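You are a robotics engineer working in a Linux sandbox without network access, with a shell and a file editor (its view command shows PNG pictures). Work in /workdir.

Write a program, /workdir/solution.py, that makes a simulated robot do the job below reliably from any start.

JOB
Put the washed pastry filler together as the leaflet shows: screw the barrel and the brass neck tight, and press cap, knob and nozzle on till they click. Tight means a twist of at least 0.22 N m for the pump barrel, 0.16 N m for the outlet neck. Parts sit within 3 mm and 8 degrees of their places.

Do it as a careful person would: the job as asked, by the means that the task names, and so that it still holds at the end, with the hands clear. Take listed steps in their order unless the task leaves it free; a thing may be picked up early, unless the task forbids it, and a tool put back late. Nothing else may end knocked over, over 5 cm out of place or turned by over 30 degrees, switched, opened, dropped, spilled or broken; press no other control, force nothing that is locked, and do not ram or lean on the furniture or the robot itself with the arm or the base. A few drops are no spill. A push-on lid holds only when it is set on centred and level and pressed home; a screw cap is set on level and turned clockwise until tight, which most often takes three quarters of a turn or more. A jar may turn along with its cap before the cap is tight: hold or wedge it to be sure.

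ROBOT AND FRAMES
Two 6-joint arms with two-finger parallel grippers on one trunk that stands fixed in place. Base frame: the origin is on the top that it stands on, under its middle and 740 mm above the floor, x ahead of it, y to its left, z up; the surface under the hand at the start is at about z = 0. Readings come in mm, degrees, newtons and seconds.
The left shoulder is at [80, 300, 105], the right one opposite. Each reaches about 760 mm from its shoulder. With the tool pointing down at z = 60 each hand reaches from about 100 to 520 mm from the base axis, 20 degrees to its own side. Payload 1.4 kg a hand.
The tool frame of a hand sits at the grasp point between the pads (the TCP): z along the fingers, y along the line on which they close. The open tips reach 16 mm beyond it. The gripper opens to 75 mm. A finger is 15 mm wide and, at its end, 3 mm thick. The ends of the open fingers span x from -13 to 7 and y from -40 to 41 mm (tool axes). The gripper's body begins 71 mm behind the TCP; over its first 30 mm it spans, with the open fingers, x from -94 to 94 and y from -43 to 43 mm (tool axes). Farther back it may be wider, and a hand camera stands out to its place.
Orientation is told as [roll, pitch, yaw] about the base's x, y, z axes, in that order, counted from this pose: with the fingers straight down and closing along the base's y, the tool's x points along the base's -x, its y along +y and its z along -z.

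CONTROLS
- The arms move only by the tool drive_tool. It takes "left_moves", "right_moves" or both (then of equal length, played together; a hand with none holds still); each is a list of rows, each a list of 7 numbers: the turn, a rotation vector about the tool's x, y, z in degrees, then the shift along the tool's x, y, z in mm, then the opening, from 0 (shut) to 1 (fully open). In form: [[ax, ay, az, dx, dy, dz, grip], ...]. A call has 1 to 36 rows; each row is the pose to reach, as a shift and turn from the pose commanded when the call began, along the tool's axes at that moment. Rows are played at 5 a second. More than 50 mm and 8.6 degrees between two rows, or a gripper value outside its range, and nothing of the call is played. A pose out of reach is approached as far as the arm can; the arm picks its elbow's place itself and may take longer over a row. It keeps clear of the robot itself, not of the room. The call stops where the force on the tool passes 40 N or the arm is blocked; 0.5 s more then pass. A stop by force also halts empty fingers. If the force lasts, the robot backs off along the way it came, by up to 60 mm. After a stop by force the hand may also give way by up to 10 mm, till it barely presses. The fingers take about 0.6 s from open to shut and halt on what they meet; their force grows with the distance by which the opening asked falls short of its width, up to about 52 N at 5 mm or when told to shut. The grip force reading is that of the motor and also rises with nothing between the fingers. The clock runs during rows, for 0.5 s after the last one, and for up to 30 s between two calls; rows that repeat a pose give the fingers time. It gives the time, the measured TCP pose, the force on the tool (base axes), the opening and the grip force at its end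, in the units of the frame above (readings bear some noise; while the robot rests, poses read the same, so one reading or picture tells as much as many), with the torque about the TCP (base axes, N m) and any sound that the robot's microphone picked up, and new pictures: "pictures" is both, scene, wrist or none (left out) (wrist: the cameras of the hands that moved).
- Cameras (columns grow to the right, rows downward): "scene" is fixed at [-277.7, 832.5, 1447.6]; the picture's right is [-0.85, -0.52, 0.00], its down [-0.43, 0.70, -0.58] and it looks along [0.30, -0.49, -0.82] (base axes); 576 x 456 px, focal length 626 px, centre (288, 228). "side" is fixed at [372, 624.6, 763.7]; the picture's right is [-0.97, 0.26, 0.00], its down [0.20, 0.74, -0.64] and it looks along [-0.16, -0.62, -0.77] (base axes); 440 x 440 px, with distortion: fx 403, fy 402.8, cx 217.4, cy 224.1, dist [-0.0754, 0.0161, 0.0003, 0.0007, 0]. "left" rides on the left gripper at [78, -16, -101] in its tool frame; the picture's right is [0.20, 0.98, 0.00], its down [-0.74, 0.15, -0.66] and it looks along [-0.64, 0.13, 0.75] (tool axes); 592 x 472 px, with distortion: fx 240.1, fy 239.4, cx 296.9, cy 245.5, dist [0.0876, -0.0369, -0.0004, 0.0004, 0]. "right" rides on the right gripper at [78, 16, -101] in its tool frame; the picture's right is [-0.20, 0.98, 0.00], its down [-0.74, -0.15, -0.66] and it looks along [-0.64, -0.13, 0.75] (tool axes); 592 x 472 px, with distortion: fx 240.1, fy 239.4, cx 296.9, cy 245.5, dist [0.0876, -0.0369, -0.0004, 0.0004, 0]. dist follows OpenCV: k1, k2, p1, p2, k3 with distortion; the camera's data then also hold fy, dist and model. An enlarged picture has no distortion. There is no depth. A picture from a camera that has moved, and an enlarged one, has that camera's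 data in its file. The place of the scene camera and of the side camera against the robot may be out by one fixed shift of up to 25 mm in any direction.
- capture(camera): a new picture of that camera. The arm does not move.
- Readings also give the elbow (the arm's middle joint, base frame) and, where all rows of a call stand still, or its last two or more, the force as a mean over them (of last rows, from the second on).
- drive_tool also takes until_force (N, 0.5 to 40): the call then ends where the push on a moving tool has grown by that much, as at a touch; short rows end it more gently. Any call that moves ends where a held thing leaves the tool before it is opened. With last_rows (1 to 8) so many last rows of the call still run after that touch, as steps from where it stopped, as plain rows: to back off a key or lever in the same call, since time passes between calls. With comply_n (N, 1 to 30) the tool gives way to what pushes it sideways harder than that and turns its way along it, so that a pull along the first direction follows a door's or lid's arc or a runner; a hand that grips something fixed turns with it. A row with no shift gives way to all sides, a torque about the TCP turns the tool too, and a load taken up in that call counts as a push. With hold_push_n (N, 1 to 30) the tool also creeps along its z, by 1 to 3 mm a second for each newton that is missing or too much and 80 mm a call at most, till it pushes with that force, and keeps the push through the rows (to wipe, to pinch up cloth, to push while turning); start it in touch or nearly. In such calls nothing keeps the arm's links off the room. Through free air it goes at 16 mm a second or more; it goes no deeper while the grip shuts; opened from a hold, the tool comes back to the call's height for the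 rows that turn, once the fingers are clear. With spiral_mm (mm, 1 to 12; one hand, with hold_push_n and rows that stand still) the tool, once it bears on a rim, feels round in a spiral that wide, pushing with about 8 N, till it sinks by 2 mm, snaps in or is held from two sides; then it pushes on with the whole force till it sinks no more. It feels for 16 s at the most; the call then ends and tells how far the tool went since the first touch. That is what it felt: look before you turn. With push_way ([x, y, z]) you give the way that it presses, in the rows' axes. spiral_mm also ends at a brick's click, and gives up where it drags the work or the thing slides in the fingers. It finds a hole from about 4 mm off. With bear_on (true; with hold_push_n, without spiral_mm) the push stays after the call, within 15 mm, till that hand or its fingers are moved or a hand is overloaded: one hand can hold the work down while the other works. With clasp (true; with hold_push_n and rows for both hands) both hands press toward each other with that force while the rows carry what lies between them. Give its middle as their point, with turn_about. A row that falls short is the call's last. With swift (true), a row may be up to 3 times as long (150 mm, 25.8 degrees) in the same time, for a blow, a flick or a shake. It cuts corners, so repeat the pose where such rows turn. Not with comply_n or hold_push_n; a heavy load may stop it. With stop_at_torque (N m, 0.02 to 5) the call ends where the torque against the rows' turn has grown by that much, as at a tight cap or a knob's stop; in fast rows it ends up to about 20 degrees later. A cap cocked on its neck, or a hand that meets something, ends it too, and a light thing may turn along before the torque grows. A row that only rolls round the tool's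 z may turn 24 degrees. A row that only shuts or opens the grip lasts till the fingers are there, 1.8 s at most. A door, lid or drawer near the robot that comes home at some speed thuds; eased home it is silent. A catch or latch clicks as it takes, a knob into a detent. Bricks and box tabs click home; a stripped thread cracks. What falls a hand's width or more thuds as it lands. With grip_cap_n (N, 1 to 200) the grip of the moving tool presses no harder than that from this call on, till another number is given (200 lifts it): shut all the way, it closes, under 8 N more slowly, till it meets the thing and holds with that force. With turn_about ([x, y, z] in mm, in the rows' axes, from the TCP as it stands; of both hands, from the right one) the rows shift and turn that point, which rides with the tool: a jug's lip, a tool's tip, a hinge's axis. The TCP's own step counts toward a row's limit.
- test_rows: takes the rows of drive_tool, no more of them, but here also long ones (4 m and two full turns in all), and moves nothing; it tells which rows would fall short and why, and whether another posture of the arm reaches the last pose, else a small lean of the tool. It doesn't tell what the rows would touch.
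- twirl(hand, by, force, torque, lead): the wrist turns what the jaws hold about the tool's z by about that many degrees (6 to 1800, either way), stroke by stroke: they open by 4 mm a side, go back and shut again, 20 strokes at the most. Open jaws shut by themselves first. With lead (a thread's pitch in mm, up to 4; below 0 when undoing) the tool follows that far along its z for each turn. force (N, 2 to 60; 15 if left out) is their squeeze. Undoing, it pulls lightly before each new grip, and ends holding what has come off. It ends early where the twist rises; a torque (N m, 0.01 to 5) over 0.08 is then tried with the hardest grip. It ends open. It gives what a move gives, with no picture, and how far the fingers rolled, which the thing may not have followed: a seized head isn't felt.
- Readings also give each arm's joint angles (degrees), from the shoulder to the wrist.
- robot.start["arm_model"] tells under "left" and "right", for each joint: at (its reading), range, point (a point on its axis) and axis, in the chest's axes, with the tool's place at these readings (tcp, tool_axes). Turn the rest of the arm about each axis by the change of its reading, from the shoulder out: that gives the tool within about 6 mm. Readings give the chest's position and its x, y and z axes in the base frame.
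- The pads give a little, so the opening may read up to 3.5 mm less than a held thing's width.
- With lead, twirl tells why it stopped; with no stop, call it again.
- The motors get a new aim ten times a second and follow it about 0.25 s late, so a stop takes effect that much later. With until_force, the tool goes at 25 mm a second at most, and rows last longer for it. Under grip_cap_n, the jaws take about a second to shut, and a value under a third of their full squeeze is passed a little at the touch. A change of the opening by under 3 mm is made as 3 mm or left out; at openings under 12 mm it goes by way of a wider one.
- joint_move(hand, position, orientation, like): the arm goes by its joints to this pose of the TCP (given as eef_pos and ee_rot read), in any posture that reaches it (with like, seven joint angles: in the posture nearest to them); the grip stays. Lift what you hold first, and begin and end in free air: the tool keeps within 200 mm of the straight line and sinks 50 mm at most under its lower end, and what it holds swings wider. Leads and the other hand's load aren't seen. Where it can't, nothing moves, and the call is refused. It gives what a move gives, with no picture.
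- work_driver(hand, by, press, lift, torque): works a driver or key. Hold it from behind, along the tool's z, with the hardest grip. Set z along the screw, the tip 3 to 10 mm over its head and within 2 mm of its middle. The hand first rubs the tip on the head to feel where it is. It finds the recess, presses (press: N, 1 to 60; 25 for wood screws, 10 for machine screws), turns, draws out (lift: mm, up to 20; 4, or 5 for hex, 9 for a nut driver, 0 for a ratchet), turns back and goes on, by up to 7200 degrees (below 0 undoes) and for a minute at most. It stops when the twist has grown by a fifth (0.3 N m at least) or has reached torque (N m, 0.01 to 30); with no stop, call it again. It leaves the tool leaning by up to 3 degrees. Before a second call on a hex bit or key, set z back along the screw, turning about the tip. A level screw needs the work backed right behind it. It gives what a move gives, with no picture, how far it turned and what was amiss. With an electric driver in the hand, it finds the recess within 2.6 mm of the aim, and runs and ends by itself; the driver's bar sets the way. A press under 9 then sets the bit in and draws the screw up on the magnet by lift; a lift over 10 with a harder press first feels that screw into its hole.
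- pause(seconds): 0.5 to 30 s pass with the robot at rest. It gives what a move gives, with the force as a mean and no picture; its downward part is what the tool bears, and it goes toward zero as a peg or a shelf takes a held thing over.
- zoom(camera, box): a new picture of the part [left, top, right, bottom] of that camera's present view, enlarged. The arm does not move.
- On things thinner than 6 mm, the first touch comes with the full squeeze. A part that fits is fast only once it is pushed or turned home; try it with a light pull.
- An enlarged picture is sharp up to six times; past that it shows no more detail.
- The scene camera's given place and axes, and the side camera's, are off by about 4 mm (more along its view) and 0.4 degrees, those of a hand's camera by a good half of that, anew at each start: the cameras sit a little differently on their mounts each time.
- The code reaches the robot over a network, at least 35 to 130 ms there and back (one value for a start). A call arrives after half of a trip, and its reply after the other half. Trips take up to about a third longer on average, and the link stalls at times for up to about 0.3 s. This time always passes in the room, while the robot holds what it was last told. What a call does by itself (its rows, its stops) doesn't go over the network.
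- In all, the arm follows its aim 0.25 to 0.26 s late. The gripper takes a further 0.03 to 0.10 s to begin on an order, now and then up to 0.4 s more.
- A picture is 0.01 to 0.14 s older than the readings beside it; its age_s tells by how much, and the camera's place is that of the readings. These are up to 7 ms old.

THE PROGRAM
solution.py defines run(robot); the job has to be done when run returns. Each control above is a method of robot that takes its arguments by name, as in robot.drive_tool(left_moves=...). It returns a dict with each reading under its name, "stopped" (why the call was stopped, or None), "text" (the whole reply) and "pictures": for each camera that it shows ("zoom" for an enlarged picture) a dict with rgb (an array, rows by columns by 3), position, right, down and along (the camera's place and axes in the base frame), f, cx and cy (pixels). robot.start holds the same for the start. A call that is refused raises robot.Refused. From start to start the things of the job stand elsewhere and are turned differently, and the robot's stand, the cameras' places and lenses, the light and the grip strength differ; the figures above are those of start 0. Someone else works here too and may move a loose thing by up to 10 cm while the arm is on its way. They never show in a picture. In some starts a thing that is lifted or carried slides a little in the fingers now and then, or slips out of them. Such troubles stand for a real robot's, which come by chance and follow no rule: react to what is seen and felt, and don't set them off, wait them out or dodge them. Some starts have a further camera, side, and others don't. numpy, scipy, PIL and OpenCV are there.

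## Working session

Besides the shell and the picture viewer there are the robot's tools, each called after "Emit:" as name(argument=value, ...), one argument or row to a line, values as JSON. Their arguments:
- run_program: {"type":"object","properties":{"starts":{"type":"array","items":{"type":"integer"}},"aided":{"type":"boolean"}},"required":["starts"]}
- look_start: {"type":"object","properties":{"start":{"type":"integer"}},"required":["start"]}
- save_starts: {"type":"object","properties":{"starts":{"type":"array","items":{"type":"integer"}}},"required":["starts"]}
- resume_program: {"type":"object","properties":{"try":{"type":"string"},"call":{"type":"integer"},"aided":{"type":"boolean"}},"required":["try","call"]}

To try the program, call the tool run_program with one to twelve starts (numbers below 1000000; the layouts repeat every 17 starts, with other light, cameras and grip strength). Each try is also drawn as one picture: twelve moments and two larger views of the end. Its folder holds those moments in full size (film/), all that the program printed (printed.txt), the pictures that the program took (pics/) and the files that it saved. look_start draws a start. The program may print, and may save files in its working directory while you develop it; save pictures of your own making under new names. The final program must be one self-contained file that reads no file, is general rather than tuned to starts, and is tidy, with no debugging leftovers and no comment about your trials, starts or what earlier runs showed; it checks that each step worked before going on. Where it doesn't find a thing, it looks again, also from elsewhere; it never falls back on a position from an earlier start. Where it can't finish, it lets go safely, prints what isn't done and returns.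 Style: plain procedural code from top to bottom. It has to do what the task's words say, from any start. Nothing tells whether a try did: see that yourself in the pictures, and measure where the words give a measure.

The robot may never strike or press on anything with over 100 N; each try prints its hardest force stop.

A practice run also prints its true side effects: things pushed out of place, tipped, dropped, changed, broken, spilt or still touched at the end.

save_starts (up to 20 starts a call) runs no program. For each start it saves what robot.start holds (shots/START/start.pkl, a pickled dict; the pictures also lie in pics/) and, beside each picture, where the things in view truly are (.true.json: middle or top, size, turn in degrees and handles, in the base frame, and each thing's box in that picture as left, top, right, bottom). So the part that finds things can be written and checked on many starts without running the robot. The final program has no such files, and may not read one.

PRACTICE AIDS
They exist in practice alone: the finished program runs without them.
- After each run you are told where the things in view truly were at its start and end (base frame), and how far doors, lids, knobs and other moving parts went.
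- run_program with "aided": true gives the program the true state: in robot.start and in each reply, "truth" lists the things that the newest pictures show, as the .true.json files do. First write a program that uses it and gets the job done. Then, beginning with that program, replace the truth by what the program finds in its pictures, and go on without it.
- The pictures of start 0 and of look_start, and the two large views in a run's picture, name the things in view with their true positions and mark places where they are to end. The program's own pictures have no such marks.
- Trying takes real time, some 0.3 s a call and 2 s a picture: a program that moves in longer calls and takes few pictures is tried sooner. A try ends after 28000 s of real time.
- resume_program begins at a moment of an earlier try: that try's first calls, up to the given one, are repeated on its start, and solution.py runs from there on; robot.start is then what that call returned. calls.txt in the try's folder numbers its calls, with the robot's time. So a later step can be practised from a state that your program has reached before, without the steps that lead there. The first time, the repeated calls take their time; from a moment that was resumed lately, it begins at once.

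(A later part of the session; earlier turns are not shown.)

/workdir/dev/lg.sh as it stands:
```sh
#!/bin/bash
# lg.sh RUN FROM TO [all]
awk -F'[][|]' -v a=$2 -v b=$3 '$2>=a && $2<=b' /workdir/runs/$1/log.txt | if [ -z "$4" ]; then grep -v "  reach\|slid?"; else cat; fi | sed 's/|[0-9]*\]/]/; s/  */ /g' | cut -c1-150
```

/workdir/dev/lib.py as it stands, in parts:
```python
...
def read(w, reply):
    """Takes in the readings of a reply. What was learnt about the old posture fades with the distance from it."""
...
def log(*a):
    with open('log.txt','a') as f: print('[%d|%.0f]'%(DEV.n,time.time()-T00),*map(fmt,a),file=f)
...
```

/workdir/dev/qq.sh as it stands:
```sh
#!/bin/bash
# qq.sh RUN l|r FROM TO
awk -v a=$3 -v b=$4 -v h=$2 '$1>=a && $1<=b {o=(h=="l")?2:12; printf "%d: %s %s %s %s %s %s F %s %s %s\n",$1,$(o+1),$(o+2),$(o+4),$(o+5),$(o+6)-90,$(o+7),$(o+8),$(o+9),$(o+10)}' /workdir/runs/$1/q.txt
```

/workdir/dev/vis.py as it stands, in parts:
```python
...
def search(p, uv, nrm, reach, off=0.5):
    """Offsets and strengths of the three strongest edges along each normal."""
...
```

```bash
cd /workdir; cat src/j_fit.py
```

```text
# ---------------------------------------------------------------- fitting

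# Degrees by which the joints yield to each N m.
GIVE = np.array([0.18, 0.14, 0.17, 1.4, 1.5, 6.0])
# The twist in N m that counts as tight: the 0.22 that is asked, and room for the joints' friction in the reading.
FIRM_TWIST = 0.6


def push(w, arm, tool, force):
    """Lets the pads, held up at a pose of the tool, push straight down with a force."""
    q = joints_for(w, arm, tool)
    frames = chain(q + joint_errors(w, arm, q))
    at, down = carry(frames[-1], 6 * UP), -force * foot_pose(w, arm)[2, :3]
    torques = [sign * np.cross(at - frame[:3, 3], down) @ frame[:3, axis] / 1000 for frame, (axis, sign) in zip(frames, JOINT_AXES)]
    give = (GIVE + np.maximum(w.x[arm.slots][SAG], 0)) * torques
    return drive(w, arm, [np.clip(goal + give, LOW, HIGH) for goal in in_reach([q])], rest=2)


def press(w, arm, tool):
    """Pushes the gripped part down harder and harder until it clicks, and eases off."""
    clicks = w.clicks
    for force in (10, 18, 25, 32, 38):
        stopped = push(w, arm, tool, force)['stopped']
        log('  press', force, arm.force, miss(w, arm, tool))  #DEV
        if w.clicks > clicks or stopped or arm.force[2] > 30:
            break
    push(w, arm, tool, 0)


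def bring(w, arm, step):
    """Carries the held part over its seat. Returns the spin at which it is to go in, or None."""
    thing = arm.load
    costs = seat_costs(w, arm, thing, step, inverse(thing.T)[None], np.array([arm.width]), FINE_SPINS, 2.5)[0]
    for i in np.argsort(costs)[:24:6]:
        if np.isfinite(costs[i]) and travel(w, arm, joints_for(w, arm, holding(w, arm, step, FINE_SPINS[i], approach(step)[0]))):
            return FINE_SPINS[i]
    return None


def holding(w, arm, step, spin, height):
    """The pose of the tool that puts the held part in line with its seat, with its lower end at this height."""
    return seat_pose(w, step, height) @ turn(2, spin) @ inverse(arm.load.T)


def line_up(w, arm, step, spin, heights):
    """Brings the held part just over its seat by sight."""
    for height in heights:
        reach(w, arm, holding(w, arm, step, spin, height), 1.5, until_force=22)
        look_in_hand(w, arm, seat_pose(w, step, step.entry)[:3, 3])
        log('  over seat', unscrew(inverse(seat_pose(w, step, height) @ turn(2, spin)) @ place_of(w, arm.load)))  #DEV
        if height > heights[-1] and off_seat(w, arm.load, step) > 2:
            reach(w, arm, holding(w, arm, step, spin, height), 1.2, until_force=22)
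    reach(w, arm, holding(w, arm, step, spin, step.entry + 2), 0.7)


def guide(w, arm, tool, offsets, **options):
    """Leads the tool through these offsets from a pose."""
    drive(w, arm, in_reach(joints_for(w, arm, pose(at=offsets) @ tool)), **options)


def past_rim(w, arm, step):
    """Looks whether the held part has passed the rim of its seat, allowing for the arm's bending."""
    loosen(w, arm, 0.45)
    look_in_hand(w, arm, seat_pose(w, step, step.entry)[:3, 3])
    depth = step.entry - place_of(w, arm.load)[2, 3]
    log('  depth', depth, arm.force, w.x[arm.slots][PLAY])  #DEV
    loosen(w, arm, 0)
    return depth > 2.7


def feel_in(w, arm, step, spin):
    """Lowers the held part past the rim of its seat; if it catches, pushes it, then circles on the rim. Says whether it went in."""
    rim, down = holding(w, arm, step, spin, step.entry), np.outer(np.linspace(0, -7, 5), UP)
    guide(w, arm, rim, down)
    if past_rim(w, arm, step):
        return True
    push(w, arm, shift(0, 0, -3) @ rim, 9)
    if past_rim(w, arm, step):
        return True
    circles = [(r * np.cos(1.05 * i), r * np.sin(1.05 * i), -2.3) for i, r in enumerate(np.r_[0, np.linspace(1, 4, 20), 2, 0])]
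    guide(w, arm, rim, np.r_[circles, down[2:]])
    return past_rim(w, arm, step)


def take_as_seated(w, thing, step, spin=0):
    """Believes a part to be in its seat."""
    height = step.release if step.finish == 'screw' and not thing.fast else step.home
    spread = [1.5, 1.5, 3, 10, 10, 5] if step.finish == 'sweep' else [0.5, 0.5, 2.5, 1, 1, 5]
    put(w, thing, inverse(w.base.T) @ seat_pose(w, step, height) @ turn(2, spin), spread, fitted=True)


def enter(w, arm, step, spin):
    """Lines the held part up and lowers it into its seat, in a few goes, unless it has slid to the fingertips. Says whether it went in."""
    for heights, doubt in ((approach(step), 0.25), (approach(step)[-1:], 0.5)) * 2:
        shake(w, arm, doubt)
        line_up(w, arm, step, spin, heights)
        checkpoint(w, step, 'held %d' % spin)  #DEV
        if inverse(arm.load.T)[2, 3] > arm.pinch + 18 or w.base_missed > 1:
            break
        if step.release >= step.entry or feel_in(w, arm, step, spin):
            way = np.r_[np.arange(0, step.entry - 8 - step.release, 4)[:0:-1], 0]
            guide(w, arm, holding(w, arm, step, spin, step.release), np.outer(way, UP), until_force=16)
            log('  down', place_of(w, arm.load)[2, 3], arm.force)  #DEV
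            if place_of(w, arm.load)[2, 3] < step.release + 14:
                return True
    return False


def insert(w, arm, step, spin):
    """Puts the held part into its seat, presses it on if it has to click, and lets it go. Keeps it if it won't go in."""
    thing, clicks, stages = arm.load, w.clicks, [step]
    if step.name == 'cap':
        # It has to find the rod first, and then the rim of the barrel.
        stages = [Bag(**vars(step) | {'release': 136}), Bag(**vars(step) | {'on': 'barrel', 'entry': 113.5})]
    if not all(enter(w, arm, stage, spin) for stage in stages):
        slide(w, arm, holding(w, arm, step, spin, approach(step)[0]))
        return
    if step.finish == 'press' and w.clicks == clicks:
        press(w, arm, holding(w, arm, stages[-1], spin, step.release))
    let_go(w, arm, 10, max(25, thing.body.high[2] + 18 - inverse(thing.T)[2, 3]))
    take_as_seated(w, thing, step, spin)
    thing.fast = step.finish == 'press' and w.clicks > clicks


def plan_stroke(w, thing, T):
    """The arm and the grip with which a part at T is best turned, and the length of a stroke."""
    kept, thing.T, best = thing.T, None, (np.inf, None)
    for arm in w.arms.values():
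        grips = grips_of(arm, thing)
        ok = grips.final & (np.abs(grips.lean) < 40)
        G, width = grips.G[ok], grips.width[ok]
        turning = grip_costs(w, arm, T, G, width + 12, 0)
        costs = grip_costs(w, arm, T, G, width + 12, 40) + (grips.cost + 0.2 * np.abs(grips.lean))[ok, None]
        for count in range(1, 11):
            worst = np.max([np.roll(turning, k, -1) for k in range(count + 1)], 0) + costs + 70 / count
            g, s = np.unravel_index(worst.argmin(), worst.shape)
            best = min(best, (worst[g, s], Bag(arm=arm, G=turn(2, SPINS[s]) @ G[g], width=width[g], stroke=15 * count)), key=lambda pair: pair[0])
    thing.T = kept
    return best[1]


def tighten(w, plan, seat):
    """Turns the part between the open fingers clockwise, stroke by stroke. Says whether it came to bear a firm twist."""
    arm, snug, tight = plan.arm, False, False

    def postures(angles, height):
        return in_reach(joints_for(w, arm, shift(0, 0, height) @ seat @ turn(2, -angles) @ plan.G))

    for _ in range(2200 // plan.stroke):
        set_fingers(w, arm, 0)
        if not holds(arm, plan.width):
            set_fingers(w, arm, plan.width + 12)
            break
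        angles = np.arange(5, min(plan.stroke, 45) + 1, 5) if snug else np.arange(7.5, plan.stroke + 1, 7.5)
        if snug:
            tight, snug = any(drive(w, arm, [q])[arm.name + '_ft_torque'][2] > FIRM_TWIST for q in postures(angles, -1.5)), False
        else:
            snug = bool(drive(w, arm, postures(angles, -1.5), stop_at_torque=0.1)['stopped'])
        log('  turn', snug, tight, arm.gap, arm.force, np.array(DEV.last[arm.name + '_ft_torque']), arm.aim - arm.q)  #DEV
        set_fingers(w, arm, plan.width + 12)
        done = angles[np.argmin([length(q - arm.q) for q in postures(angles, 0)] or 0)]
        drive(w, arm, postures(np.r_[np.arange(done, 0, -7.5), 0], 0))
        settle(arm)
        if tight:
            break
    return tight


def sweep_rim(w, plan, seat):
    """Closes the fingertips just over the rim from several sides, which tips in a ring that has caught on it."""
    for angle in np.linspace(0, min(plan.stroke, 135), 4):
        reach(w, plan.arm, seat @ turn(2, -angle) @ plan.G, 1.2, 2, until_force=22)
        set_fingers(w, plan.arm, plan.width - 7, 8)
        set_fingers(w, plan.arm, plan.width + 12)


def make_fast(w, thing, step):
    """Comes from above to a part that is in its seat, and screws, presses or sweeps it home."""
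    level = step.entry if step.finish == 'sweep' else step.home
    plan = plan_stroke(w, thing, seat_pose(w, step, level))
    if not plan:
        return
    arm = plan.arm
    log('stroke', arm.name, angle_between(-plan.G[:3, 2], UP), plan.stroke, plan.G[:3, 3])  #DEV
    take_turn(w, arm)
    set_fingers(w, arm, plan.width + 12)
    if not travel(w, arm, joints_for(w, arm, seat_pose(w, step, level + 40) @ plan.G)):
        return
    for heights in ((40, 20), (0,)):
        seen(w, look(w, arm, middle_of(w, thing), 70), thing)
        there = all(reach(w, arm, seat_pose(w, step, level + height) @ plan.G, 0.9 + height / 20, until_force=22) for height in heights)
    checkpoint(w, step, 'fast')  #DEV
    seat, thing.fast = seat_pose(w, step, level), there
    if there and step.finish == 'screw':
        thing.fast = tighten(w, plan, seat)
    elif there and step.finish == 'sweep':
        sweep_rim(w, plan, seat)
    elif there:
        set_fingers(w, arm, 0, step.squeeze)
        press(w, arm, seat @ plan.G)
        set_fingers(w, arm, plan.width + 12)
    slide(w, arm, shift(0, 0, 40) @ tool_pose(w, arm))
    take_as_seated(w, thing, step)


def ball_shows(w, pic, step):
    """Whether a ball covers the dark bore in the middle of a valve seat."""
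    points = grid_round((step.x, 0), 22, 1, 8).reshape(-1, 3)
    radius = length(points[:, :2] - (step.x, 0))
    light = sample(pic.lab, project(pic.lens, carry(inverse(pic.pose) @ w.base.T, points))[0])[:, 0]
    log('  ball', light[radius < 3].mean() / np.median(light[(radius > 5.5) & (radius < 8)]), pic.marks)  #DEV
    return light[radius < 3].mean() > 0.9 * np.median(light[(radius > 5.5) & (radius < 8)])


def off_seat(w, thing, step):
    """How far the lower end of a part is from the axis of its seat."""
    return length((place_of(w, thing) - seat_pose(w, step, 0))[:2, 3])


def askew(w, step):
    """Poses in which a part may have caught on its way into its seat."""
    leans = [np.eye(4), *(turn(2, np.arange(0, 360, 60)) @ turn(1, 15))]
    return [seat_pose(w, step, height) @ lean for height in np.arange(step.entry + 2, step.home, -10) for lean in leans]


def seated_height(w, thing, step):
    """Looks how high the lower end of a part stands in its seat. If it isn't in there, it counts as loose and endlessly high."""
    point, deep = middle_of(w, thing), step.home + thing.body.high[2] < 50
    for slant in (0, 5, 10) if deep else (40, 25, 55):
        for pic in close_looks(w, point, 170, 70, [slant]):
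            if thing.kind == 'ball' and not w.base_missed and ball_shows(w, pic, step):
                return step.home
            if thing.kind != 'ball' and seen(w, pic, thing) and place_of(w, thing)[2, 3] < step.entry - 1:
                log('  true', place_of(w, thing)[2, 3], TRUE.get(thing.kind), TRUE.get(thing.kind, {}).get('foot_top_z'))  #DEV
                return place_of(w, thing)[2, 3]
    log('LOOSE')  #DEV
    put(w, thing, at_rest(w, thing.body, np.eye(4), point) if thing.kind == 'ball' else place_of(w, thing), [0] * 6)
    kept = thing.T
    if thing.kind == 'ball' or not examine(w, thing, askew(w, step)):
        thing.T = kept
    elif off_seat(w, thing, step) < 4 and angle_between(thing.T[:3, 2], UP) < 6 and thing.T[2, 3] < min(step.entry - 1, step.home + 12):
        height = thing.T[2, 3]
        take_as_seated(w, thing, step)
        return height
    thing.fast = False
    return np.inf


# ---------------------------------------------------------------- the job

def fetch(w, thing, step):
    """Takes a loose part and fits it, or sets it down where it can be taken with a better grip."""
    plan, lay = plan_grip(w, thing, step), thing.T
    if plan and pick(w, thing, plan, step):
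        arm = plan.arm
        spin = bring(w, arm, step) if plan.direct else None
        if spin is not None:
            insert(w, arm, step, spin)
        if arm.load and (spin is not None or not set_down(w, arm, plan.rests)):
            put_back(w, arm, lay)


def do_step(w, step):
    """Fits one part and checks it, and tries again where something goes amiss. Says whether it is home."""
    thing = w.things[step.name]
    for _ in range(10):
        checkpoint(w, step)  #DEV
        if w.base_missed > 1:
            find_base_again(w)
        try:
            if thing.fitted:
                make_fast(w, thing, step)
            elif inspect(w, thing):
                fetch(w, thing, step)
            else:
                return False
        except Slipped:
            print(f'The {thing.kind} slipped out of the fingers; looking for it.')
            log('SLIPPED')  #DEV
            if off_seat(w, thing, step) < 20:
                take_as_seated(w, thing, step)
        if thing.fitted and (thing.fast or step.finish != 'sweep'):
            if seated_height(w, thing, step) < step.home + 3.2 and (thing.fast or step.finish == 'set'):
                return True
    return False


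def stand_clear(w):
    """Lets go of what is still held and parks both arms."""
    for arm in w.arms.values():
        if arm.load:
            lower(w, arm, tool_pose(w, arm))
    for arm in w.arms.values():
        take_turn(w, arm)


def run(robot):
    robot = Spy(robot)  #DEV
    w, todo = new_world(robot), list(STEPS)
    try:
        if find_fixtures(w):
            survey(w)
            while todo and do_step(w, todo[0]):
                log('DONE', todo[0].name)  #DEV
                todo.pop(0)
    except robot.Refused as refusal:
        print('A move was refused:', refusal)
    stand_clear(w)
    log('END', len(todo))  #DEV
    print('Not fitted: ' + ', '.join(step.name for step in todo) if todo else 'The pastry filler is assembled.')
```

```bash
cd /workdir; cat runs/031_start69/printed.txt | head; grep -n "DONE\|LOOSE\|SLIP\|WEDGED\|base?\|base again\|boards\|STOP\|plan " runs/031_start69/log.txt | cut -c1-170 | head -70; ls runs/031_start69
```

```text
Not fitted: gasket, barrel, neck, piston, cap, knob, nozzle, collar, hopper, cover
3:[32|54] boards [0.46 0.63 0.49 0.50]
6:[59|106]   base? 0.35
21:[66|229]   base? 0.35
23:[68|236] plan ball left lean 0 G [-1.0 0.0 19.0] first 19.52 last 3.26 onward 3.26 0
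44:[91|269] DONE ball
47:[95|275] plan ball 2 left lean 0 G [-1.0 0.0 19.0] first 19.14 last 3.53 onward 3.53 0
72:[122|316] DONE ball 2
75:[126|326] plan cage left lean 0 G [-1.0 0.0 41.0] first 9.31 last 3.49 onward 3.49 0
108:[157|373] DONE cage
111:[161|380] plan gasket left lean 0 G [-1.0 0.0 17.3] first 16.40 last 6.06 onward 6.06 0
123:[175|395]   base? 0.35
calls.txt
cp
film
film.png
log.txt
ov
pics
printed.txt
q.txt
solution.py
st
survey.pkl
```

```bash
cd /workdir; cat runs/031_start67/printed.txt | head; grep -n "DONE\|LOOSE\|SLIP\|WEDGED\|base?\|base again\|boards\|STOP\|plan \|pin " runs/031_start67/log.txt | cut -c1-170 | head -70; cat dev/hooks.py
```

```text
Not fitted: gasket, barrel, neck, piston, cap, knob, nozzle, collar, hopper, cover
1:[24|32] pin right base 0.68
2:[27|41] pin left base 0.70
3:[33|57] boards [0.46 0.62 0.57 0.50]
4:[36|64] pin right pump board 0.61
5:[39|73] pin left hopper board 0.58
21:[71|252] plan ball right lean -10 G [-2.9 0.0 18.7] first 20.37 last 4.34 onward 4.34 0
48:[101|295] DONE ball
50:[104|302]   base? 0.43
52:[106|306] plan ball 2 right lean -10 G [-2.9 0.0 18.7] first 19.62 last 4.32 onward 4.32 0
74:[131|347] DONE ball 2
76:[136|356]   base? 0.36
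78:[136|360] plan cage right lean -10 G [-1.5 0.0 40.8] first 12.13 last 4.32 onward 4.32 0
87:[148|380]   base? 0.42
107:[165|405] DONE cage
110:[170|415] plan gasket right lean 0 G [-1.0 0.0 17.3] first 18.27 last 6.23 onward 6.23 0
122:[185|433]   base? 0.35
154:[225|518]   base? 0.04
156:[227|520]   base? 0.04
158:[229|522]   base? 0.06
160:[229|522] LOOSE
161:[231|524]   base? 0.07
162:[233|527]   base? 0.07
165:[235|534] pin right base 0.62
166:[235|534] base again [359.6 -209.3 -0.0] [-0.1 -1.0 0.0] [ 363 -214   25] yaw -96 tilt 0
168:[239|539] plan gasket left lean -165 G [-2.7 0.0 -11.2] first inf last inf onward inf 0
171:[243|546] plan gasket left lean -165 G [-2.7 0.0 -11.2] first inf last inf onward inf 0
174:[247|553] plan gasket left lean -165 G [-2.7 0.0 -11.2] first inf last inf onward inf 0
177:[251|559] plan gasket left lean -165 G [-2.7 0.0 -11.2] first inf last inf onward inf 0
180:[255|567] plan gasket left lean -165 G [-2.7 0.0 -11.2] first inf last inf onward inf 0
183:[259|575] plan gasket left lean -165 G [-2.7 0.0 -11.2] first inf last inf onward inf 0
186:[263|582] plan gasket left lean -165 G [-2.7 0.0 -11.2] first inf last inf onward inf 0
189:[267|590] plan gasket left lean -165 G [-2.7 0.0 -11.2] first inf last inf onward inf 0
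import pickle, time, os, sys
np.set_printoptions(precision=2,suppress=True,linewidth=200)
cv2.setNumThreads(1)
def short(n): return n if 'board' in n else n.split()[-1]
def truth_poses(truth):
    """name -> candidate poses from a truth list"""
    out={}; nb=0
    for t in truth:
        n=short(t['name']); c=np.array(t['centre'],float)
        if n=='ball': n=('ball','ball 2')[nb]; nb+=1
        if n in ('base','hopper board','pump board','leaflet'): out[n]=[shift(c[0],c[1],0)@turn(2,t['yaw'])]; continue
        b=SHAPES[n.rstrip(' 2')]
        if t['tilt']<3 or t['tilt']>177 or 'ball' in n: out[n]=[pose(at=c)@turn(2,t['yaw'])@turn(0,0 if 'ball' in n else t['tilt'])@pose(at=-b.middle)]
        else: out[n]=[pose(at=c)@turn(2,a)@turn(1,t['tilt'])@turn(2,s)@pose(at=-b.middle) for a in range(0,360,20) for s in ((0,60,120) if n=='cage' else (0,))]
    return out
def overlay(w,pic,k=1,fingers=True):
    im=cv2.resize((255*(pic.rgb8/255)**.8).astype(np.uint8),None,fx=k,fy=k,interpolation=cv2.INTER_CUBIC); items=blockers_of(w,pic,None); n=10 if pic.q is pic.arm.q else 5
    for i,(b,T) in enumerate(items):
        if i>=n or (i%5<2 and fingers):
            e=visible_edges(pic,b,T,items[:i]+items[i+1:])
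            for (u,v),c in zip(e.pixels*k,e.contour): im[int(v),int(u):int(u)+2]=(0,255,0) if c else (255,0,255)
    return im
T00=time.time(); TRUE={}; DEV=Bag(fits=[],n=0,pics=[],w=None)
def fmt(x):
    if isinstance(x,(float,np.floating)): return '%.2f'%x
    if isinstance(x,np.ndarray): return '['+' '.join('%.1f'%v if np.abs(x).max()>.95 else '%.2f'%v for v in x.ravel())+']'
    if isinstance(x,(tuple,list)): return '('+' '.join(map(fmt,x))+')'
    if isinstance(x,dict) and 'centre' in x: return '%s yaw %d tilt %d'%(np.array(x['centre']).astype(int),x['yaw'],x['tilt'])
    return str(x)
def log(*a):
    with open('log.txt','a') as f: print('[%d|%.0f]'%(DEV.n,time.time()-T00),*map(fmt,a),file=f)
def note_truth(tr):
    if not tr: return
    balls=[t for t in tr if 'ball' in t['name']]
    for t in tr:
        if 'ball' not in t['name']: TRUE[short(t['name'])]=t
    if len(balls)==2: TRUE['ball'],TRUE['ball 2']=balls
    DEV.balls=balls
class Spy:
    def __init__(s,r): s.r=r; s.start=r.start; s.Refused=r.Refused; note_truth(r.start.get('truth'))
    def __getattr__(s,k):
        def f(**a):
            r=getattr(s.r,k)(**a); DEV.n+=1; note_truth(r.get('truth')); DEV.last=r
            if 'left_joint angles' in r: open('q.txt','a').write('%d %s %s\n'%(DEV.n,k,' '.join(str(v) for h in HANDS for v in r[h+'_joint angles']+r[h+'_force'])))
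            if r.get('stopped'): log('STOP',k,r['stopped'][:110])
            if r.get('heard'): log('HEARD',r['heard'])
            return r
        return f
def true_error(w,t):
    c=[TRUE[k] for k in TRUE if k.rstrip(' 2')==t.kind]+(getattr(DEV,'balls',[]) if t.kind=='ball' else [])
    if not c or t.T is None: return None
    c=min(c,key=lambda x:length(middle_of(w,t)-x['centre'])); B=truth_poses([TRUE['base']])['base'][0]
    e=carry(inverse(w.base.T),middle_of(w,t))-carry(inverse(B),c['centre'])
    return '%s tilt %.0f/%d'%(np.round(e,1),angle_between(place_of(w,t)[:3,2],UP),c['tilt'])
def dump(w,pics,name='survey'):
    pics=[Bag(**{k:v for k,v in vars(p).items() if k not in('lab','tint','rgb8','arm','chroma')},arm=p.arm.name,cast=np.median((np.log(p.rgb8/255+.02)[...,::2]-np.log(p.rgb8/255+.02)[...,1:2]-p.chroma)[::20,::20].reshape(-1,2),0),png=cv2.imencode('.png',p.rgb8)[1]) for p in pics]
    things={n:t.T for n,t in w.things.items()}; arms={n:Bag(**vars(a)) for n,a in w.arms.items()}
    pickle.dump((w.x,w.P,things,arms,pics,dict(TRUE)),open(name+'.pkl','wb'))
def snap(w,pic,tag):
    os.makedirs('ov',exist_ok=True); cv2.imwrite('ov/%03d_%s.jpg'%(DEV.n,tag.replace(' ','_')),overlay(w,pic)[...,::-1],[cv2.IMWRITE_JPEG_QUALITY,92])
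def keep_state(w,arm,shot):
    if not isinstance(w.robot,Spy): return
    os.makedirs('st',exist_ok=True)
    things={n:dict(T=t.T,holder=t.holder and t.holder.name,fitted=t.fitted) for n,t in w.things.items()}
    arms={n:Bag(**dict(vars(a),load=a.load and a.load.name)) for n,a in w.arms.items()}
    pickle.dump((w.x,w.P,things,arms,arm.name,dict(shot,rgb=cv2.imencode('.png',shot['rgb'])[1]),dict(TRUE)),open('st/%03d.pkl'%DEV.n,'wb'))
def pack(w):
    things={n:dict(T=t.T,holder=t.holder and t.holder.name,fitted=t.fitted,fast=t.fast) for n,t in w.things.items()}
    arms={n:Bag(**dict(vars(a),load=a.load and a.load.name)) for n,a in w.arms.items()}
    return (w.x,w.P,things,arms,dict(TRUE))
def checkpoint(w,step,tag=''):
    os.makedirs('cp',exist_ok=True); pickle.dump(pack(w),open('cp/%04d.pkl'%DEV.n,'wb')); log('== CP',DEV.n,step.name,tag)
def restore(robot,path):
    x,P,things,arms,TR=pickle.load(open(path,'rb'))[:5]; TRUE.update(TR if isinstance(TR,dict) else {})
    w=Bag(base_missed=0,clicks=0,robot=robot and Spy(robot),arms=arms,things={},x=x,P=P); DEV.n=int(os.path.basename(path)[:-4])
    for i,name in enumerate(NAMES):
        kind=name.rstrip(' 2'); v=things[name]
        w.things[name]=Bag(name=name,kind=kind,body=SHAPES[kind],colour=LOOKS[kind][0],slots=np.arange(6)+72+6*i,T=v['T'],holder=arms.get(v['holder']),fitted=v['fitted'],fast=v.get('fast',False),tried=[],not_at=[])
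    for a in arms.values(): a.load=w.things.get(a.load); a.lead=getattr(a,'lead',a.aim-a.q)
    w.base=w.things['base']; return w
```

```bash
cd /workdir; dev/lg.sh 031_start67 165 240 all; dev/qq.sh 031_start67 r 180 226
```

```text
[165] see cage (0.54 0.49 0.32 [0.14 0.01 0.04 -0.07 -0.42 -0.07]) 3 [-0.2 0.9 -0.2] tilt 1/0
[165] true 20.75 [ 344 -107 44] yaw 32 tilt 0 (21.00 67.00)
[165] DONE cage
[165] == CP 165 gasket 
[170] inspect gasket [322.7 45.4 21.1] 0.85 [-0.4 -0.5 -1.3] tilt 0/0
[170] plan gasket right lean 0 G [-1.0 0.0 17.3] first 18.27 last 6.23 onward 6.23 0
[174] see gasket (0.85 1 3.32 [2.0 0.7 2.5 0.5 0.3 0.1]) 1 [-0.3 1.3 -0.2] tilt 0/0
[175] reach [-1.0 -0.3 -0.1]
[176] reach [-0.0 0.6 -1.6]
[177] see gasket (0.91 0.87 0.15 [-0.09 0.09 0.23 0.01 0.19 0.01]) 1 [-0.4 1.3 -0.1] tilt 0/0
[178] reach [0.05 0.15 -0.17]
[179] reach [0.3 0.5 -1.9]
[180] reach [1.1 1.2 -1.2]
[181] reach [0.94 0.85 -0.33]
[182] reach [1.5 0.2 -0.3]
[182] close gasket [-0.7 1.4 0.3 -0.1 -0.1 0.1]
[183] gap 38.60 39
[185] base? 0.35
[185] see gasket (0.88 0.91 0.58 [-0.75 0.75 0.52 -0.25 -0.34 -0.01]) 1 [-0. -0.3 -0.3] tilt 0/0
[187] reach [1.0 0.1 -0.6]
[188] see gasket (0.89 0.91 0.07 [-0.06 0.08 0.15 -0.01 0.10 0.00]) 1 [-0.3 0.1 0.3] tilt 1/0
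[188] over seat [0.6 -1.0 0.8 -0.5 -0.1 0.2]
[189] reach [0.8 -0.7 1.1]
[190] see gasket (0.87 0.91 0.08 [-0.07 0.13 0.12 0.20 0.02 -0.00]) 1 [0.5 0.6 0.7] tilt 0/0
[190] over seat [-0.3 -0.7 1.1 -0.2 0.0 0.1]
[191] reach [1.3 -0.2 0.9]
[192] reach [1.1 -0.2 0.4]
[193] reach [0.92 -0.17 -0.02]
[194] reach [0.71 -0.38 0.15]
[194] == CP 194 gasket held 165
[195] down 52.04 [-0.9 -0.7 6.8]
[197] == CP 197 gasket 
[197] stroke right 0.00 150 [1.0 -0.0 18.0]
[200] see gasket (0.80 0.62 0.01 [-0.03 -0.02 0.05 0.01 0.02 -0.00]) 2 [ 0.5 -0.3 0.3] tilt 1/0
[201] reach [0.12 -0.23 -0.27]
[202] reach [-0.04 0.59 0.43]
[203] see gasket (0.78 0.62 0.04 [0.00 -0.04 -0.01 0.04 0.08 0.00]) 2 [ 0.5 -0.2 0.4] tilt 1/0
[204] reach [-1.0 -0.7 0.7]
[205] reach [-1.0 -0.7 0.4]
[206] reach [-0.79 -0.64 0.23]
[207] reach [-0.78 -0.52 0.39]
[207] == CP 207 gasket fast
[208] reach [-0.67 -0.49 0.19]
[211] reach [-5.0 4.2 -0.5]
[212] reach [-4.5 3.7 -0.4]
[215] reach [-0.2 -3.5 0.7]
[216] reach [-0.8 -3.5 0.4]
[219] reach [2.4 -0.5 -0.5]
[220] reach [2.4 -0.4 -0.4]
[225] base? 0.04
[225] see gasket (0.03 0.96 0.76 [1.5 0.3 0.7 -1.8 -0.5 -0.0]) 0 [-0.1 0.7 -0.4] tilt 0/0
[227] base? 0.04
[227] see gasket (0.05 0.84 2.91 [3.1 -0.0 1.6 1.0 -3.7 -0.1]) 0 [-0.1 0.7 -0.4] tilt 0/0
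[229] base? 0.06
[229] see gasket (0.03 1 0.88 [1.7 0.3 0.9 -2.2 -2.5 -0.0]) 0 [-0.1 0.7 -0.4] tilt 0/0
[229] LOOSE
[231] base? 0.07
[233] base? 0.07
[233] inspect gasket [340.8 -194.0 36.5] 0.39 [28.9 15.9 7.9] tilt 21/0
[233] == CP 233 gasket 
[235] pin right base 0.62
[235] base again [359.6 -209.3 -0.0] [-0.1 -1.0 0.0] [ 363 -214 25] yaw -96 tilt 0
[239] inspect gasket [356.3 -222.8 48.9] 0.65 [-0.7 -1. 0.7] tilt 1/0
[239] plan gasket left lean -165 G [-2.7 0.0 -11.2] first inf last inf onward inf 0
[239] == CP 239 gasket 
180: 46.2 36.8 76.3 68.8 0.9 103.5 F -3.9 -4.1 -0.9
181: 46.0 36.8 76.1 69.1 0.9 103.2 F -3.6 -3.7 -1.9
182: 45.9 36.7 76.1 69.1 0.9 103.1 F 1.0 2.9 0.8
183: 46.0 36.7 76.3 69.2 0.8 102.8 F 2.5 3.2 1.2
184: 45.9 36.2 67.4 78.5 0.7 102.7 F -0.5 0.0 -3.0
186: 19.7 19.7 90.9 72.1 1.2 1.1 F 0.1 0.3 -0.9
187: 19.7 19.5 91.2 71.5 1.6 1.1 F 5.3 3.9 0.0
189: 19.5 19.9 94.2 68.2 1.5 1.1 F -0.8 0.2 1.7
191: 19.6 20.1 94.5 67.6 1.5 1.1 F -0.3 -0.5 1.7
192: 19.6 20.1 94.7 67.5 1.5 1.1 F 3.1 0.2 6.5
193: 19.8 19.8 95.0 67.2 1.5 1.1 F 5.6 1.2 7.8
194: 19.6 19.8 95.0 67.3 1.4 1.2 F 2.4 0.1 6.2
195: 19.7 20.2 94.5 67.7 1.4 1.2 F -0.9 -0.7 6.8
196: 19.5 20.2 94.5 67.8 2.1 1.0 F 3.5 -0.3 10.9
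197: 19.3 19.8 90.3 72.7 2.1 1.0 F -0.1 0.3 -2.0
198: 19.5 19.8 90.1 72.9 2.1 1.0 F 0.0 -0.3 -2.6
199: 27.2 13.1 95.2 74.3 1.5 -64.2 F 4.0 2.4 0.9
201: 27.1 12.7 95.2 74.3 1.3 -65.0 F 2.4 0.6 -0.4
202: 26.9 12.9 99.3 69.7 1 -65.0 F -0.3 1.1 1.7
204: 26.7 13.8 102.8 65.7 0.8 -65.0 F -0.8 2.3 7.2
205: 26.9 13.8 102.9 65.6 1 -64.9 F 1.7 1.7 11.0
206: 26.9 13.9 102.9 65.6 1 -64.8 F -2.5 -0.5 7.5
207: 27.2 13.9 102.9 65.6 1.5 -64.5 F 3.6 2.1 11.9
208: 27.2 14.0 102.8 65.6 1.5 -64.5 F 0.4 0.2 11.6
209: 27.2 13.9 103.0 66.3 1.1 -64.1 F -3.9 -1.8 7.5
210: 27.3 13.7 103.0 66.9 0.9 -64.1 F 0.1 0.5 0.4
211: 23.1 18.8 96.6 67.6 -0.5 -23.9 F -1.3 -0.1 2.4
212: 22.9 18.7 96.6 67.4 -0.4 -23.1 F -2.1 4.3 4.0
213: 22.9 18.6 96.7 67.2 0 -22.2 F -6.0 -0.3 2.4
214: 22.8 18.6 96.5 66.7 1.5 -22.5 F -2.1 -0.7 4.4
215: 17.6 19.1 95.8 67.8 2.3 15.2 F 1.4 0.5 4.9
216: 17.5 18.8 96.3 67.4 2.2 16.0 F 1.5 -0.6 6.1
217: 17.5 18.7 96.6 65.6 1.9 16.9 F -0.4 0.5 1.7
218: 17.5 18.7 96.5 66.0 1.7 16.5 F -3.6 -0.3 2.6
219: 13.1 14.3 102.3 64.6 1.4 56.8 F 1.4 -0.6 7.8
220: 13.3 14.4 102.2 64.8 1.5 56.9 F -5.9 -3.1 2.1
221: 13.3 14.7 102.0 64.6 1.5 57.1 F -7.0 -2.0 -0.4
222: 13.3 14.8 102.0 65.1 1.7 57.2 F -4.5 -2.5 -1.7
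223: 13.5 14.7 96.3 69.4 6 57.7 F -2.3 -1.7 -36.6
224: -4.0 10.1 106.3 64.0 -13.2 66.6 F 3.8 0.8 0.6
226: -3.7 11.3 105.0 69.1 -13.4 74.3 F -0.9 -0.2 -0.8
```

```bash
cd /workdir; dev/lg.sh 031_start69 158 260 all
```

```text
[161] inspect gasket [329.6 415.9 22.0] 0.78 [-3.2 -0.1 -0.1] tilt 0/0
[161] plan gasket left lean 0 G [-1.0 0.0 17.3] first 16.40 last 6.06 onward 6.06 0
[164] see gasket (0.91 0.87 1.15 [-1.1 0.7 -0.8 -0.1 -0.0 -0.0]) 1 [-4. -1.1 -0.7] tilt 0/0
[165] reach [-0.50 0.03 0.37]
[166] reach [-0.23 -0.08 -0.28]
[167] see gasket (0.92 0.87 0.10 [-0.09 -0.12 -0.09 0.01 0.05 -0.01]) 1 [-3.9 -1.2 -0.8] tilt 0/0
[168] reach [-1.5 -0.3 -1.0]
[169] reach [-0.3 -0.0 -1.6]
[170] reach [-1.5 0.1 -1.0]
[171] reach [-1.1 0.5 -1.0]
[172] reach [-0.3 1.0 -0.6]
[172] close gasket [1.0 0.3 0.6 -0.1 0.1 0.2]
[173] gap 38.50 39
[175] base? 0.35
[175] see gasket (0.84 0.92 0.79 [1.0 -0.9 0.6 -0.1 -0.7 0.1]) 1 [-2.9 0.1 -0.8] tilt 1/0
[177] reach [-0.5 -1.4 -1.8]
[178] reach [-0.3 -1.4 -1.4]
[179] reach [0.6 -1.8 0.5]
[180] reach [0.4 -1.5 0.6]
[181] see gasket (0.82 0.91 0.09 [-0.07 0.09 0.12 0.26 -0.08 -0.01]) 1 [-0.4 -0. 0.3] tilt 0/0
[181] over seat [-0.9 -2.6 0.7 -0.2 -0.1 0.4]
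[182] reach [0.1 -1.9 -0.0]
[183] reach [0.07 0.13 -0.26]
[184] reach [0.3 1.1 1.5]
[185] see gasket (0.81 0.90 0.13 [-0.11 0.09 0.13 0.32 0.06 -0.02]) 1 [-0. -0. 0.5] tilt 0/0
[185] over seat [0.6 0.8 1.9 0.2 -0.0 -0.5]
[186] reach [-1.3 1.5 0.4]
[187] reach [-1.2 1.4 0.3]
[188] reach [-0.6 1.1 0.2]
[189] reach [-0.6 1.1 0.3]
[189] == CP 189 gasket held 129
[190] down 51.99 [-3.6 1.2 3.7]
[192] == CP 192 gasket 
[192] stroke left 0.00 150 [0.7 -0.7 18.0]
[195] see gasket (0.33 0.62 2.60 [-0.1 0.1 0.3 2.2 0.6 0.0]) 2 [-2.5 1.2 -4.9] tilt 17/24
[196] reach [-0.22 -0.21 0.27]
[197] reach [0.6 1.1 0.3]
[198] see gasket (0.46 0.62 1.70 [-0.2 0.1 0.4 1.3 0.7 0.0]) 2 [-2.1 0.8 -4. ] tilt 19/24
[199] reach [-1.1 1.2 0.6]
[200] reach [-0.82 0.74 0.42]
[201] reach [-1.4 1.2 0.8]
[202] reach [-1.3 1.1 0.6]
[202] == CP 202 gasket fast
[203] reach [-1.7 1.2 0.3]
[204] reach [-1.4 1.1 0.5]
[207] reach [-3.7 -1.3 0.9]
[208] reach [-3.4 -1.5 0.8]
[211] reach [1.9 -1.8 -0.0]
[212] reach [3.0 -1.8 0.0]
[215] reach [-6.4 1.6 -3.5]
[216] reach [-6.7 1.2 -3.3]
[221] see gasket (0.70 1 0.05 [0.01 0.01 0.10 -0.09 0.02 -0.00]) 2 [0.1 0.2 5. ] tilt 5/0
[221] true 39.41 [345 203 37] yaw -44 tilt 0 (34.00 39.00)
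[221] == CP 221 gasket 
[221] stroke left 0.00 150 [0.7 -0.7 18.0]
[224] see gasket (0.24 0.69 0.48 [0.18 0.12 0.02 0.61 0.21 -0.00]) 1 [0.1 0.2 5. ] tilt 5/0
[225] reach [-0.71 0.46 -0.77]
[226] reach [-0.2 -0.1 2.3]
[227] see gasket (0.22 0.68 0.40 [0.13 0.20 0.01 0.29 0.04 0.00]) 1 [0.2 0.2 5. ] tilt 5/0
[228] reach [-1.3 -0.1 0.8]
[229] reach [-1.2 -0.2 0.6]
[230] reach [-0.77 -0.27 0.82]
[231] reach [-1.2 -0.1 0.4]
[231] == CP 231 gasket fast
[232] reach [-1.2 -0.0 0.3]
[235] reach [1.2 5.7 -0.3]
[236] reach [1.3 5.5 -0.4]
[239] reach [6.1 1.8 -0.0]
[240] reach [5.5 1.2 0.3]
[243] reach [-8.1 -4.3 -0.4]
[244] reach [-7.8 -4.3 -0.4]
[249] see gasket (0.68 1 0.02 [0.00 -0.01 0.07 -0.10 0.02 -0.00]) 3 [-0. -0.2 5.2] tilt 1/0
[249] true 39.56 [345 203 37] yaw -44 tilt 0 (34.00 39.00)
[249] == CP 249 gasket 
[249] stroke left 0.00 150 [0.7 -0.7 18.0]
[252] see gasket (0.25 0.68 0.83 [0.28 0.20 -0.08 -0.11 0.00 0.00]) 1 [-0. -0.2 5.2] tilt 1/0
[253] reach [0.64 -0.59 0.59]
[254] reach [0.3 -0.3 1.6]
[255] see gasket (0.24 0.66 0.62 [0.26 0.17 -0.02 0.11 -0.05 -0.00]) 1 [-0. -0.2 5.2] tilt 1/0
[256] reach [-1.2 0.6 0.7]
[257] reach [-0.87 0.23 0.53]
[258] reach [-0.66 0.11 0.43]
[258] == CP 258 gasket fast
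[259] reach [-0.65 0.08 0.50]
```

```bash
cd /workdir; ls runs/031_start69/ov | tr '\n' ' '; sed -n 200,224p runs/031_start67/calls.txt | cut -c1-220; echo; sed -n 200,221p runs/031_start69/calls.txt | cut -c1-220; grep -h "  true" runs/03*/log.txt runs/029*/log.txt runs/026*/log.txt | grep "(34\|(3[4-9].[0-9]* [34][0-9]" | awk '{print $3}' | tr '\n' ' '
```

```text
068_ball_i0.jpg 068_ball_i1.jpg 071_ball.jpg 074_ball.jpg 079_ball.jpg 082_ball.jpg 085_ball.jpg 095_ball_2_i0.jpg 095_ball_2_i1.jpg 098_ball_2.jpg 101_ball_2.jpg 108_ball_2.jpg 111_ball_2.jpg 113_ball_2.jpg 126_cage_i0.jpg 126_cage_i1.jpg 129_cage.jpg 134_cage.jpg 142_cage.jpg 145_cage.jpg 149_cage.jpg 152_cage.jpg 157_cage.jpg 161_gasket_i0.jpg 161_gasket_i1.jpg 164_gasket.jpg 167_gasket.jpg 175_gasket.jpg 181_gasket.jpg 185_gasket.jpg 195_gasket.jpg 198_gasket.jpg 221_gasket.jpg 224_gasket.jpg 227_gasket.jpg 249_gasket.jpg 252_gasket.jpg 255_gasket.jpg 276_gasket.jpg 279_gasket.jpg 283_gasket.jpg 303_gasket.jpg 306_gasket.jpg 310_gasket.jpg 332_gasket.jpg 335_gasket.jpg 338_gasket.jpg 359_gasket.jpg 362_gasket.jpg 365_gasket.jpg 386_gasket.jpg 389_gasket.jpg 392_gasket.jpg 411_gasket.jpg 414_gasket.jpg 418_gasket.jpg 439_gasket.jpg 200 359.0 s zoom
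201 360.2 s drive_tool
202 362.0 s drive_tool
203 362.1 s zoom
204 363.9 s drive_tool
205 365.0 s drive_tool
206 366.0 s drive_tool
207 367.1 s drive_tool
208 368.1 s drive_tool
209 370.5 s drive_tool
210 372.8 s drive_tool
211 375.6 s drive_tool
212 376.7 s drive_tool
213 378.9 s drive_tool
214 380.4 s drive_tool
215 383.0 s drive_tool
216 384.0 s drive_tool
217 386.7 s drive_tool
218 392.8 s drive_tool
219 395.4 s drive_tool
220 396.4 s drive_tool
221 397.8 s drive_tool
222 404.3 s drive_tool
223 405.9 s drive_tool
224 407.6 s drive_tool

200 308.2 s drive_tool
201 309.7 s drive_tool
202 310.7 s drive_tool
203 311.7 s drive_tool
204 312.7 s drive_tool
205 315.6 s drive_tool
206 317.8 s drive_tool
207 320.4 s drive_tool
208 321.4 s drive_tool
209 324.3 s drive_tool
210 325.7 s drive_tool
211 328.3 s drive_tool
212 329.3 s drive_tool
213 331.5 s drive_tool
214 333.6 s drive_tool
215 336.2 s drive_tool
216 337.2 s drive_tool
217 339.4 s drive_tool
218 340.8 s drive_tool
219 342.4 s drive_tool
220 343.9 s drive_tool
221 344.0 s zoom
34.97 35.16 39.41 39.56 39.52 38.27 38.25 39.37 38.09 38.14 38.14 35.12 35.62 34.65 35.52 35.14 35.71 35.46 35.12 35.45 36.23 34.97 35.84 35.60 35.37 37.36 36.20 35.10 34.80 35.58 35.05 34.63 34.98 35.38 35.29 35.42 35.68 35.00 35.28 35.15 35.50 35.30 35.18 
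```

```bash
cd /workdir; python3 dev/mont.py /tmp/m.png 3 1 runs/031_start69/ov/195_gasket.jpg runs/031_start69/ov/221_gasket.jpg runs/031_start69/ov/249_gasket.jpg; cat dev/mont.py
```

```text
import sys,glob
from PIL import Image, ImageDraw
def mont(fs,out,cols=3,scale=1.0,label=True):
    ims=[Image.open(f).convert('RGB') if isinstance(f,str) else (f if isinstance(f,Image.Image) else Image.fromarray(f)) for f in fs]
    w=int(max(i.width for i in ims)*scale); h=int(max(i.height for i in ims)*scale)
    rows=(len(ims)+cols-1)//cols
    W=Image.new('RGB',(w*cols,h*rows))
    for k,i in enumerate(ims):
        if scale!=1: i=i.resize((int(i.width*scale),int(i.height*scale)),Image.LANCZOS)
        if label and isinstance(fs[k],str): ImageDraw.Draw(i).text((2,2),fs[k].split('/')[-1],fill=(255,255,0))
        W.paste(i,((k%cols)*w,(k//cols)*h))
    W.save(out)
if __name__=='__main__':
    mont(sys.argv[4:],sys.argv[1],int(sys.argv[2]),float(sys.argv[3]))
```

View /tmp/m.png

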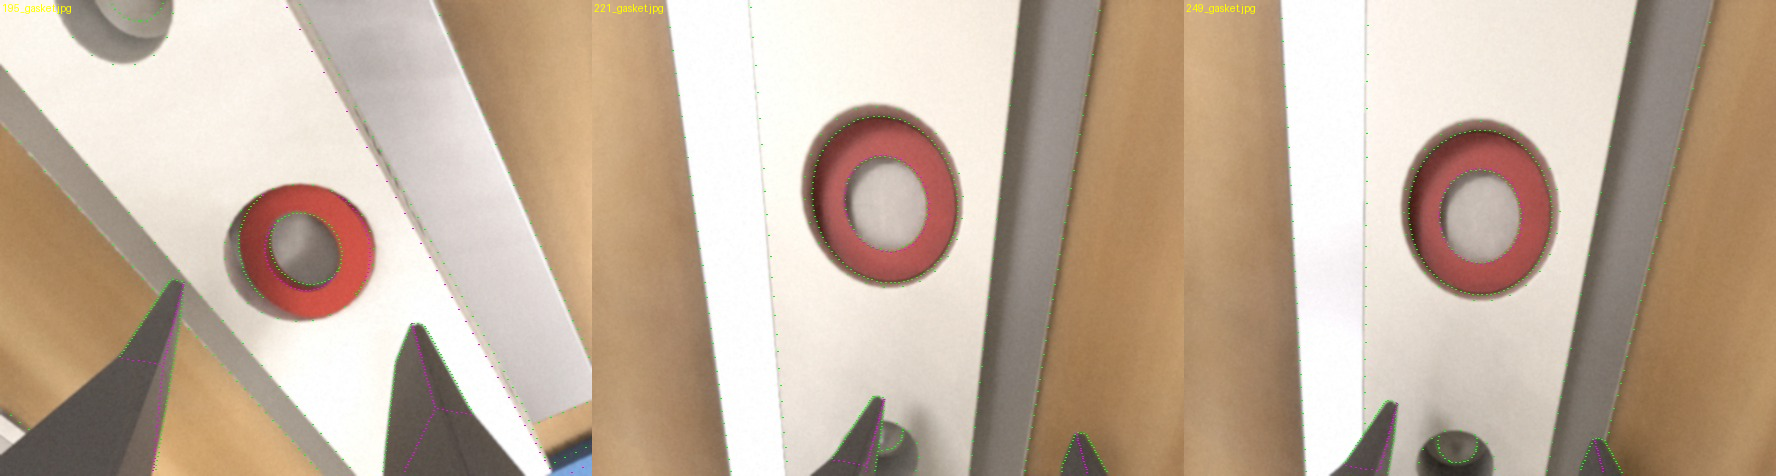

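```bash
cd /workdir; cat > /tmp/t11.py <<'E'
import glob,re,sys
import numpy as np
for f in sorted(glob.glob('/workdir/runs/02[469]*/log.txt')+glob.glob('/workdir/runs/031*/log.txt')):
    L=open(f).read().split('\n')
    i=[k for k,l in enumerate(L) if 'gasket fast' in l]
    if not i: continue
    k=i[0]
    see=[l for l in L[:k] if 'see gasket' in l][-1]
    out=[]
    for l in L[k+1:k+12]:
        if 'reach' not in l: break
        v=np.array(re.search(r'reach \[(.*)\]',l).group(1).split(),float); out.append('%.0f'%np.hypot(*v[:2]))
    after=[l for l in L[k:] if 'see gasket' in l][:1]
    tr=[l for l in L[k:] if '  true' in l][:1]
    print(f.split('/')[-2], see.split('(')[1][:4], see.split(')')[1], '| miss',' '.join(out), '|', after[0].split('(')[1][:4], after[0].split('tilt')[1], tr[0].split()[2] if tr else '')
E
python3 /tmp/t11.py
```

```text
024_start17 0.74  2 [ 0.2 -0.1  1.1] tilt 0/0 | miss 1 1 5 3 6 1 | 0.58  2/0 36.26
024_start22 0.75  2 [0.5 0.2 0.2] tilt 1/0 | miss 0 1 0 1 3 1 | 0.72  1/0 35.31
024_start23 0.15  1 [ -3.   -1.  -10.4] tilt 0/33 | miss 0 3 3 3 3 | 0.75  1/0 34.97
024_start25 0.70  2 [0.2 0.2 0.6] tilt 1/0 | miss 0 0 2 1 4 0 | 0.70  1/0 35.74
024_start26 0.70  3 [ 0.2 -0.   0.5] tilt 1/0 | miss 0 2 0 2 0 8 5 | 0.73  1/0 35.24
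024_start30 0.82  2 [1.  0.1 0.6] tilt 0/0 | miss 1 1 1 6 2 | 0.78  1/0 35.16
024_start31 0.80  2 [0.9 0.3 0.6] tilt 1/0 | miss 1 2 1 6 6 9 7 | 0.68  2/0 35.04
026_start36 0.70  2 [-0.9  0.7 -0.1] tilt 1/0 | miss 0 2 2 2 0 6 6 | 0.70  3/0 34.63
026_start37 0.74  2 [ 0.7 -0.2  0.8] tilt 0/0 | miss 3 3 | 0.58  1/0 34.98
026_start38 0.75  2 [ 0.4 -0.1 -0. ] tilt 1/0 | miss 0 2 1 1 2 1 | 0.63  1/0 35.38
026_start39 0.74  2 [ 0.3  0.1 -0.1] tilt 1/0 | miss 1 7 7 6 6 | 0.73  2/0 35.29
026_start40 0.70  2 [0.  0.3 0.3] tilt 1/0 | miss 0 3 1 1 0 4 1 | 0.75  1/0 35.42
026_start41 0.80  2 [ 0.  -0.3  0.7] tilt 0/0 | miss 1 1 1 1 3 3 | 0.71  1/0 35.68
026_start43 0.64  3 [0.7 0.3 0.3] tilt 1/0 | miss 2 3 8 8 6 5 | 0.72  1/0 35.00
026_start44 0.85  2 [ 0.5 -0.  -0. ] tilt 0/0 | miss 2 0 2 1 1 2 1 | 0.74  1/0 35.28
026_start45 0.19  1 [-3.   0.  -9.4] tilt 0/32 | miss 0 4 1 2 1 9 8 | 0.71  1/0 35.15
026_start46 0.83  2 [ 0.7 -0.6  0.9] tilt 1/0 | miss 1 2 1 2 2 9 4 | 0.76  1/0 35.50
026_start49 0.54  2 [-0.6 -0.6 -0.8] tilt 18/22 | miss 1 2 3 | 0.75  0/0 35.30
026_start50 0.82  2 [ 0.4 -0.1  0.2] tilt 1/0 | miss 1 6 6 9 7 7 5 | 0.77  1/0 35.18
029_start51 0.76  2 [ 0.4 -0.   1. ] tilt 0/0 | miss 0 1 | 0.68  0/0 35.45
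029_start52 0.80  2 [0.1 0.  1.1] tilt 0/0 | miss 1 2 1 1 2 1 2 1 | 0.70  1/0 36.23
029_start53 0.54  2 [-2.  -0.8 -4. ] tilt 25/25 | miss 1 2 3 2 1 2 1 | 0.74  0/0 34.97
029_start54 0.71  2 [0.1 0.1 0.2] tilt 1/0 | miss 0 0 1 6 3 | 0.60  1/0 35.84
029_start56 0.81  2 [ 0.4 -0.   0.9] tilt 0/0 | miss 1 8 7 | 0.77  1/0 35.60
029_start58 0.81  2 [ 0.6 -0.7  0.8] tilt 0/0 | miss 2 1 1 0 5 3 | 0.76  1/0 35.37
029_start59 0.60  3 [0.  0.6 0.2] tilt 1/0 | miss 1 0 1 0 9 1 | 0.67  4/0 37.36
029_start60 0.75  3 [-0.2  0.2 -0.5] tilt 1/0 | miss 0 1 1 1 1 1 0 | 0.72  1/0 35.10
029_start62 0.66  3 [0.4 0.  0. ] tilt 1/0 | miss 1 2 2 1 2 5 2 | 0.70  2/0 34.80
029_start64 0.79  2 [0.4 0.1 0.8] tilt 1/0 | miss 1 2 2 2 0 6 6 | 0.73  1/0 35.58
029_start65 0.83  2 [0.6 0.3 1. ] tilt 0/0 | miss 1 7 5 | 0.75  1/0 35.05
031_start66 0.25  1 [ -1.3   0.6 -11.3] tilt 17/32 | miss 1 1 0 4 3 | 0.73  1/0 34.97
031_start67 0.78  2 [ 0.5 -0.2  0.4] tilt 1/0 | miss 1 7 6 4 4 2 2 | 0.03  0/0 
031_start68 0.77  2 [ 0.6 -0.7  0.8] tilt 0/0 | miss 0 2 1 6 6 8 4 | 0.61  1/0 35.16
031_start69 0.46  2 [-2.1  0.8 -4. ] tilt 19/24 | miss 2 2 4 4 3 3 7 7 | 0.70  5/0 39.41
031_start70 0.09  1 [ -2.   -4.  -12.4] tilt 0/46 | miss 1 10 6 3 2 6 5 | 0.71  1/0 35.12
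031_start72 0.79  2 [ 0.6 -0.8  0.8] tilt 0/0 | miss  | 0.80  0/0 35.62
031_start74 0.21  1 [-1.  -3.  -8.4] tilt 0/27 | miss 1 6 6 5 5 5 8 | 0.69  4/0 34.65
031_start78 0.82  2 [-0.1 -0.7  0.7] tilt 0/0 | miss 1 0 2 1 3 3 | 0.68  0/0 35.52
031_start79 0.82  2 [ 0.6 -0.4  0.8] tilt 0/0 | miss 1 4 3 5 2 2 5 | 0.73  0/0 35.14
031_start80 0.80  2 [ 0.5 -0.7  1. ] tilt 0/0 | miss 2 2 8 8 | 0.69  2/0 35.71
031_start81 0.84  2 [1.  0.1 0.8] tilt 0/0 | miss 1 6 6 | 0.81  1/0 35.46
031_start82 0.55  2 [-2.   0.4 -3. ] tilt 26/26 | miss 2 2 6 5 9 8 | 0.74  1/0 35.12
```

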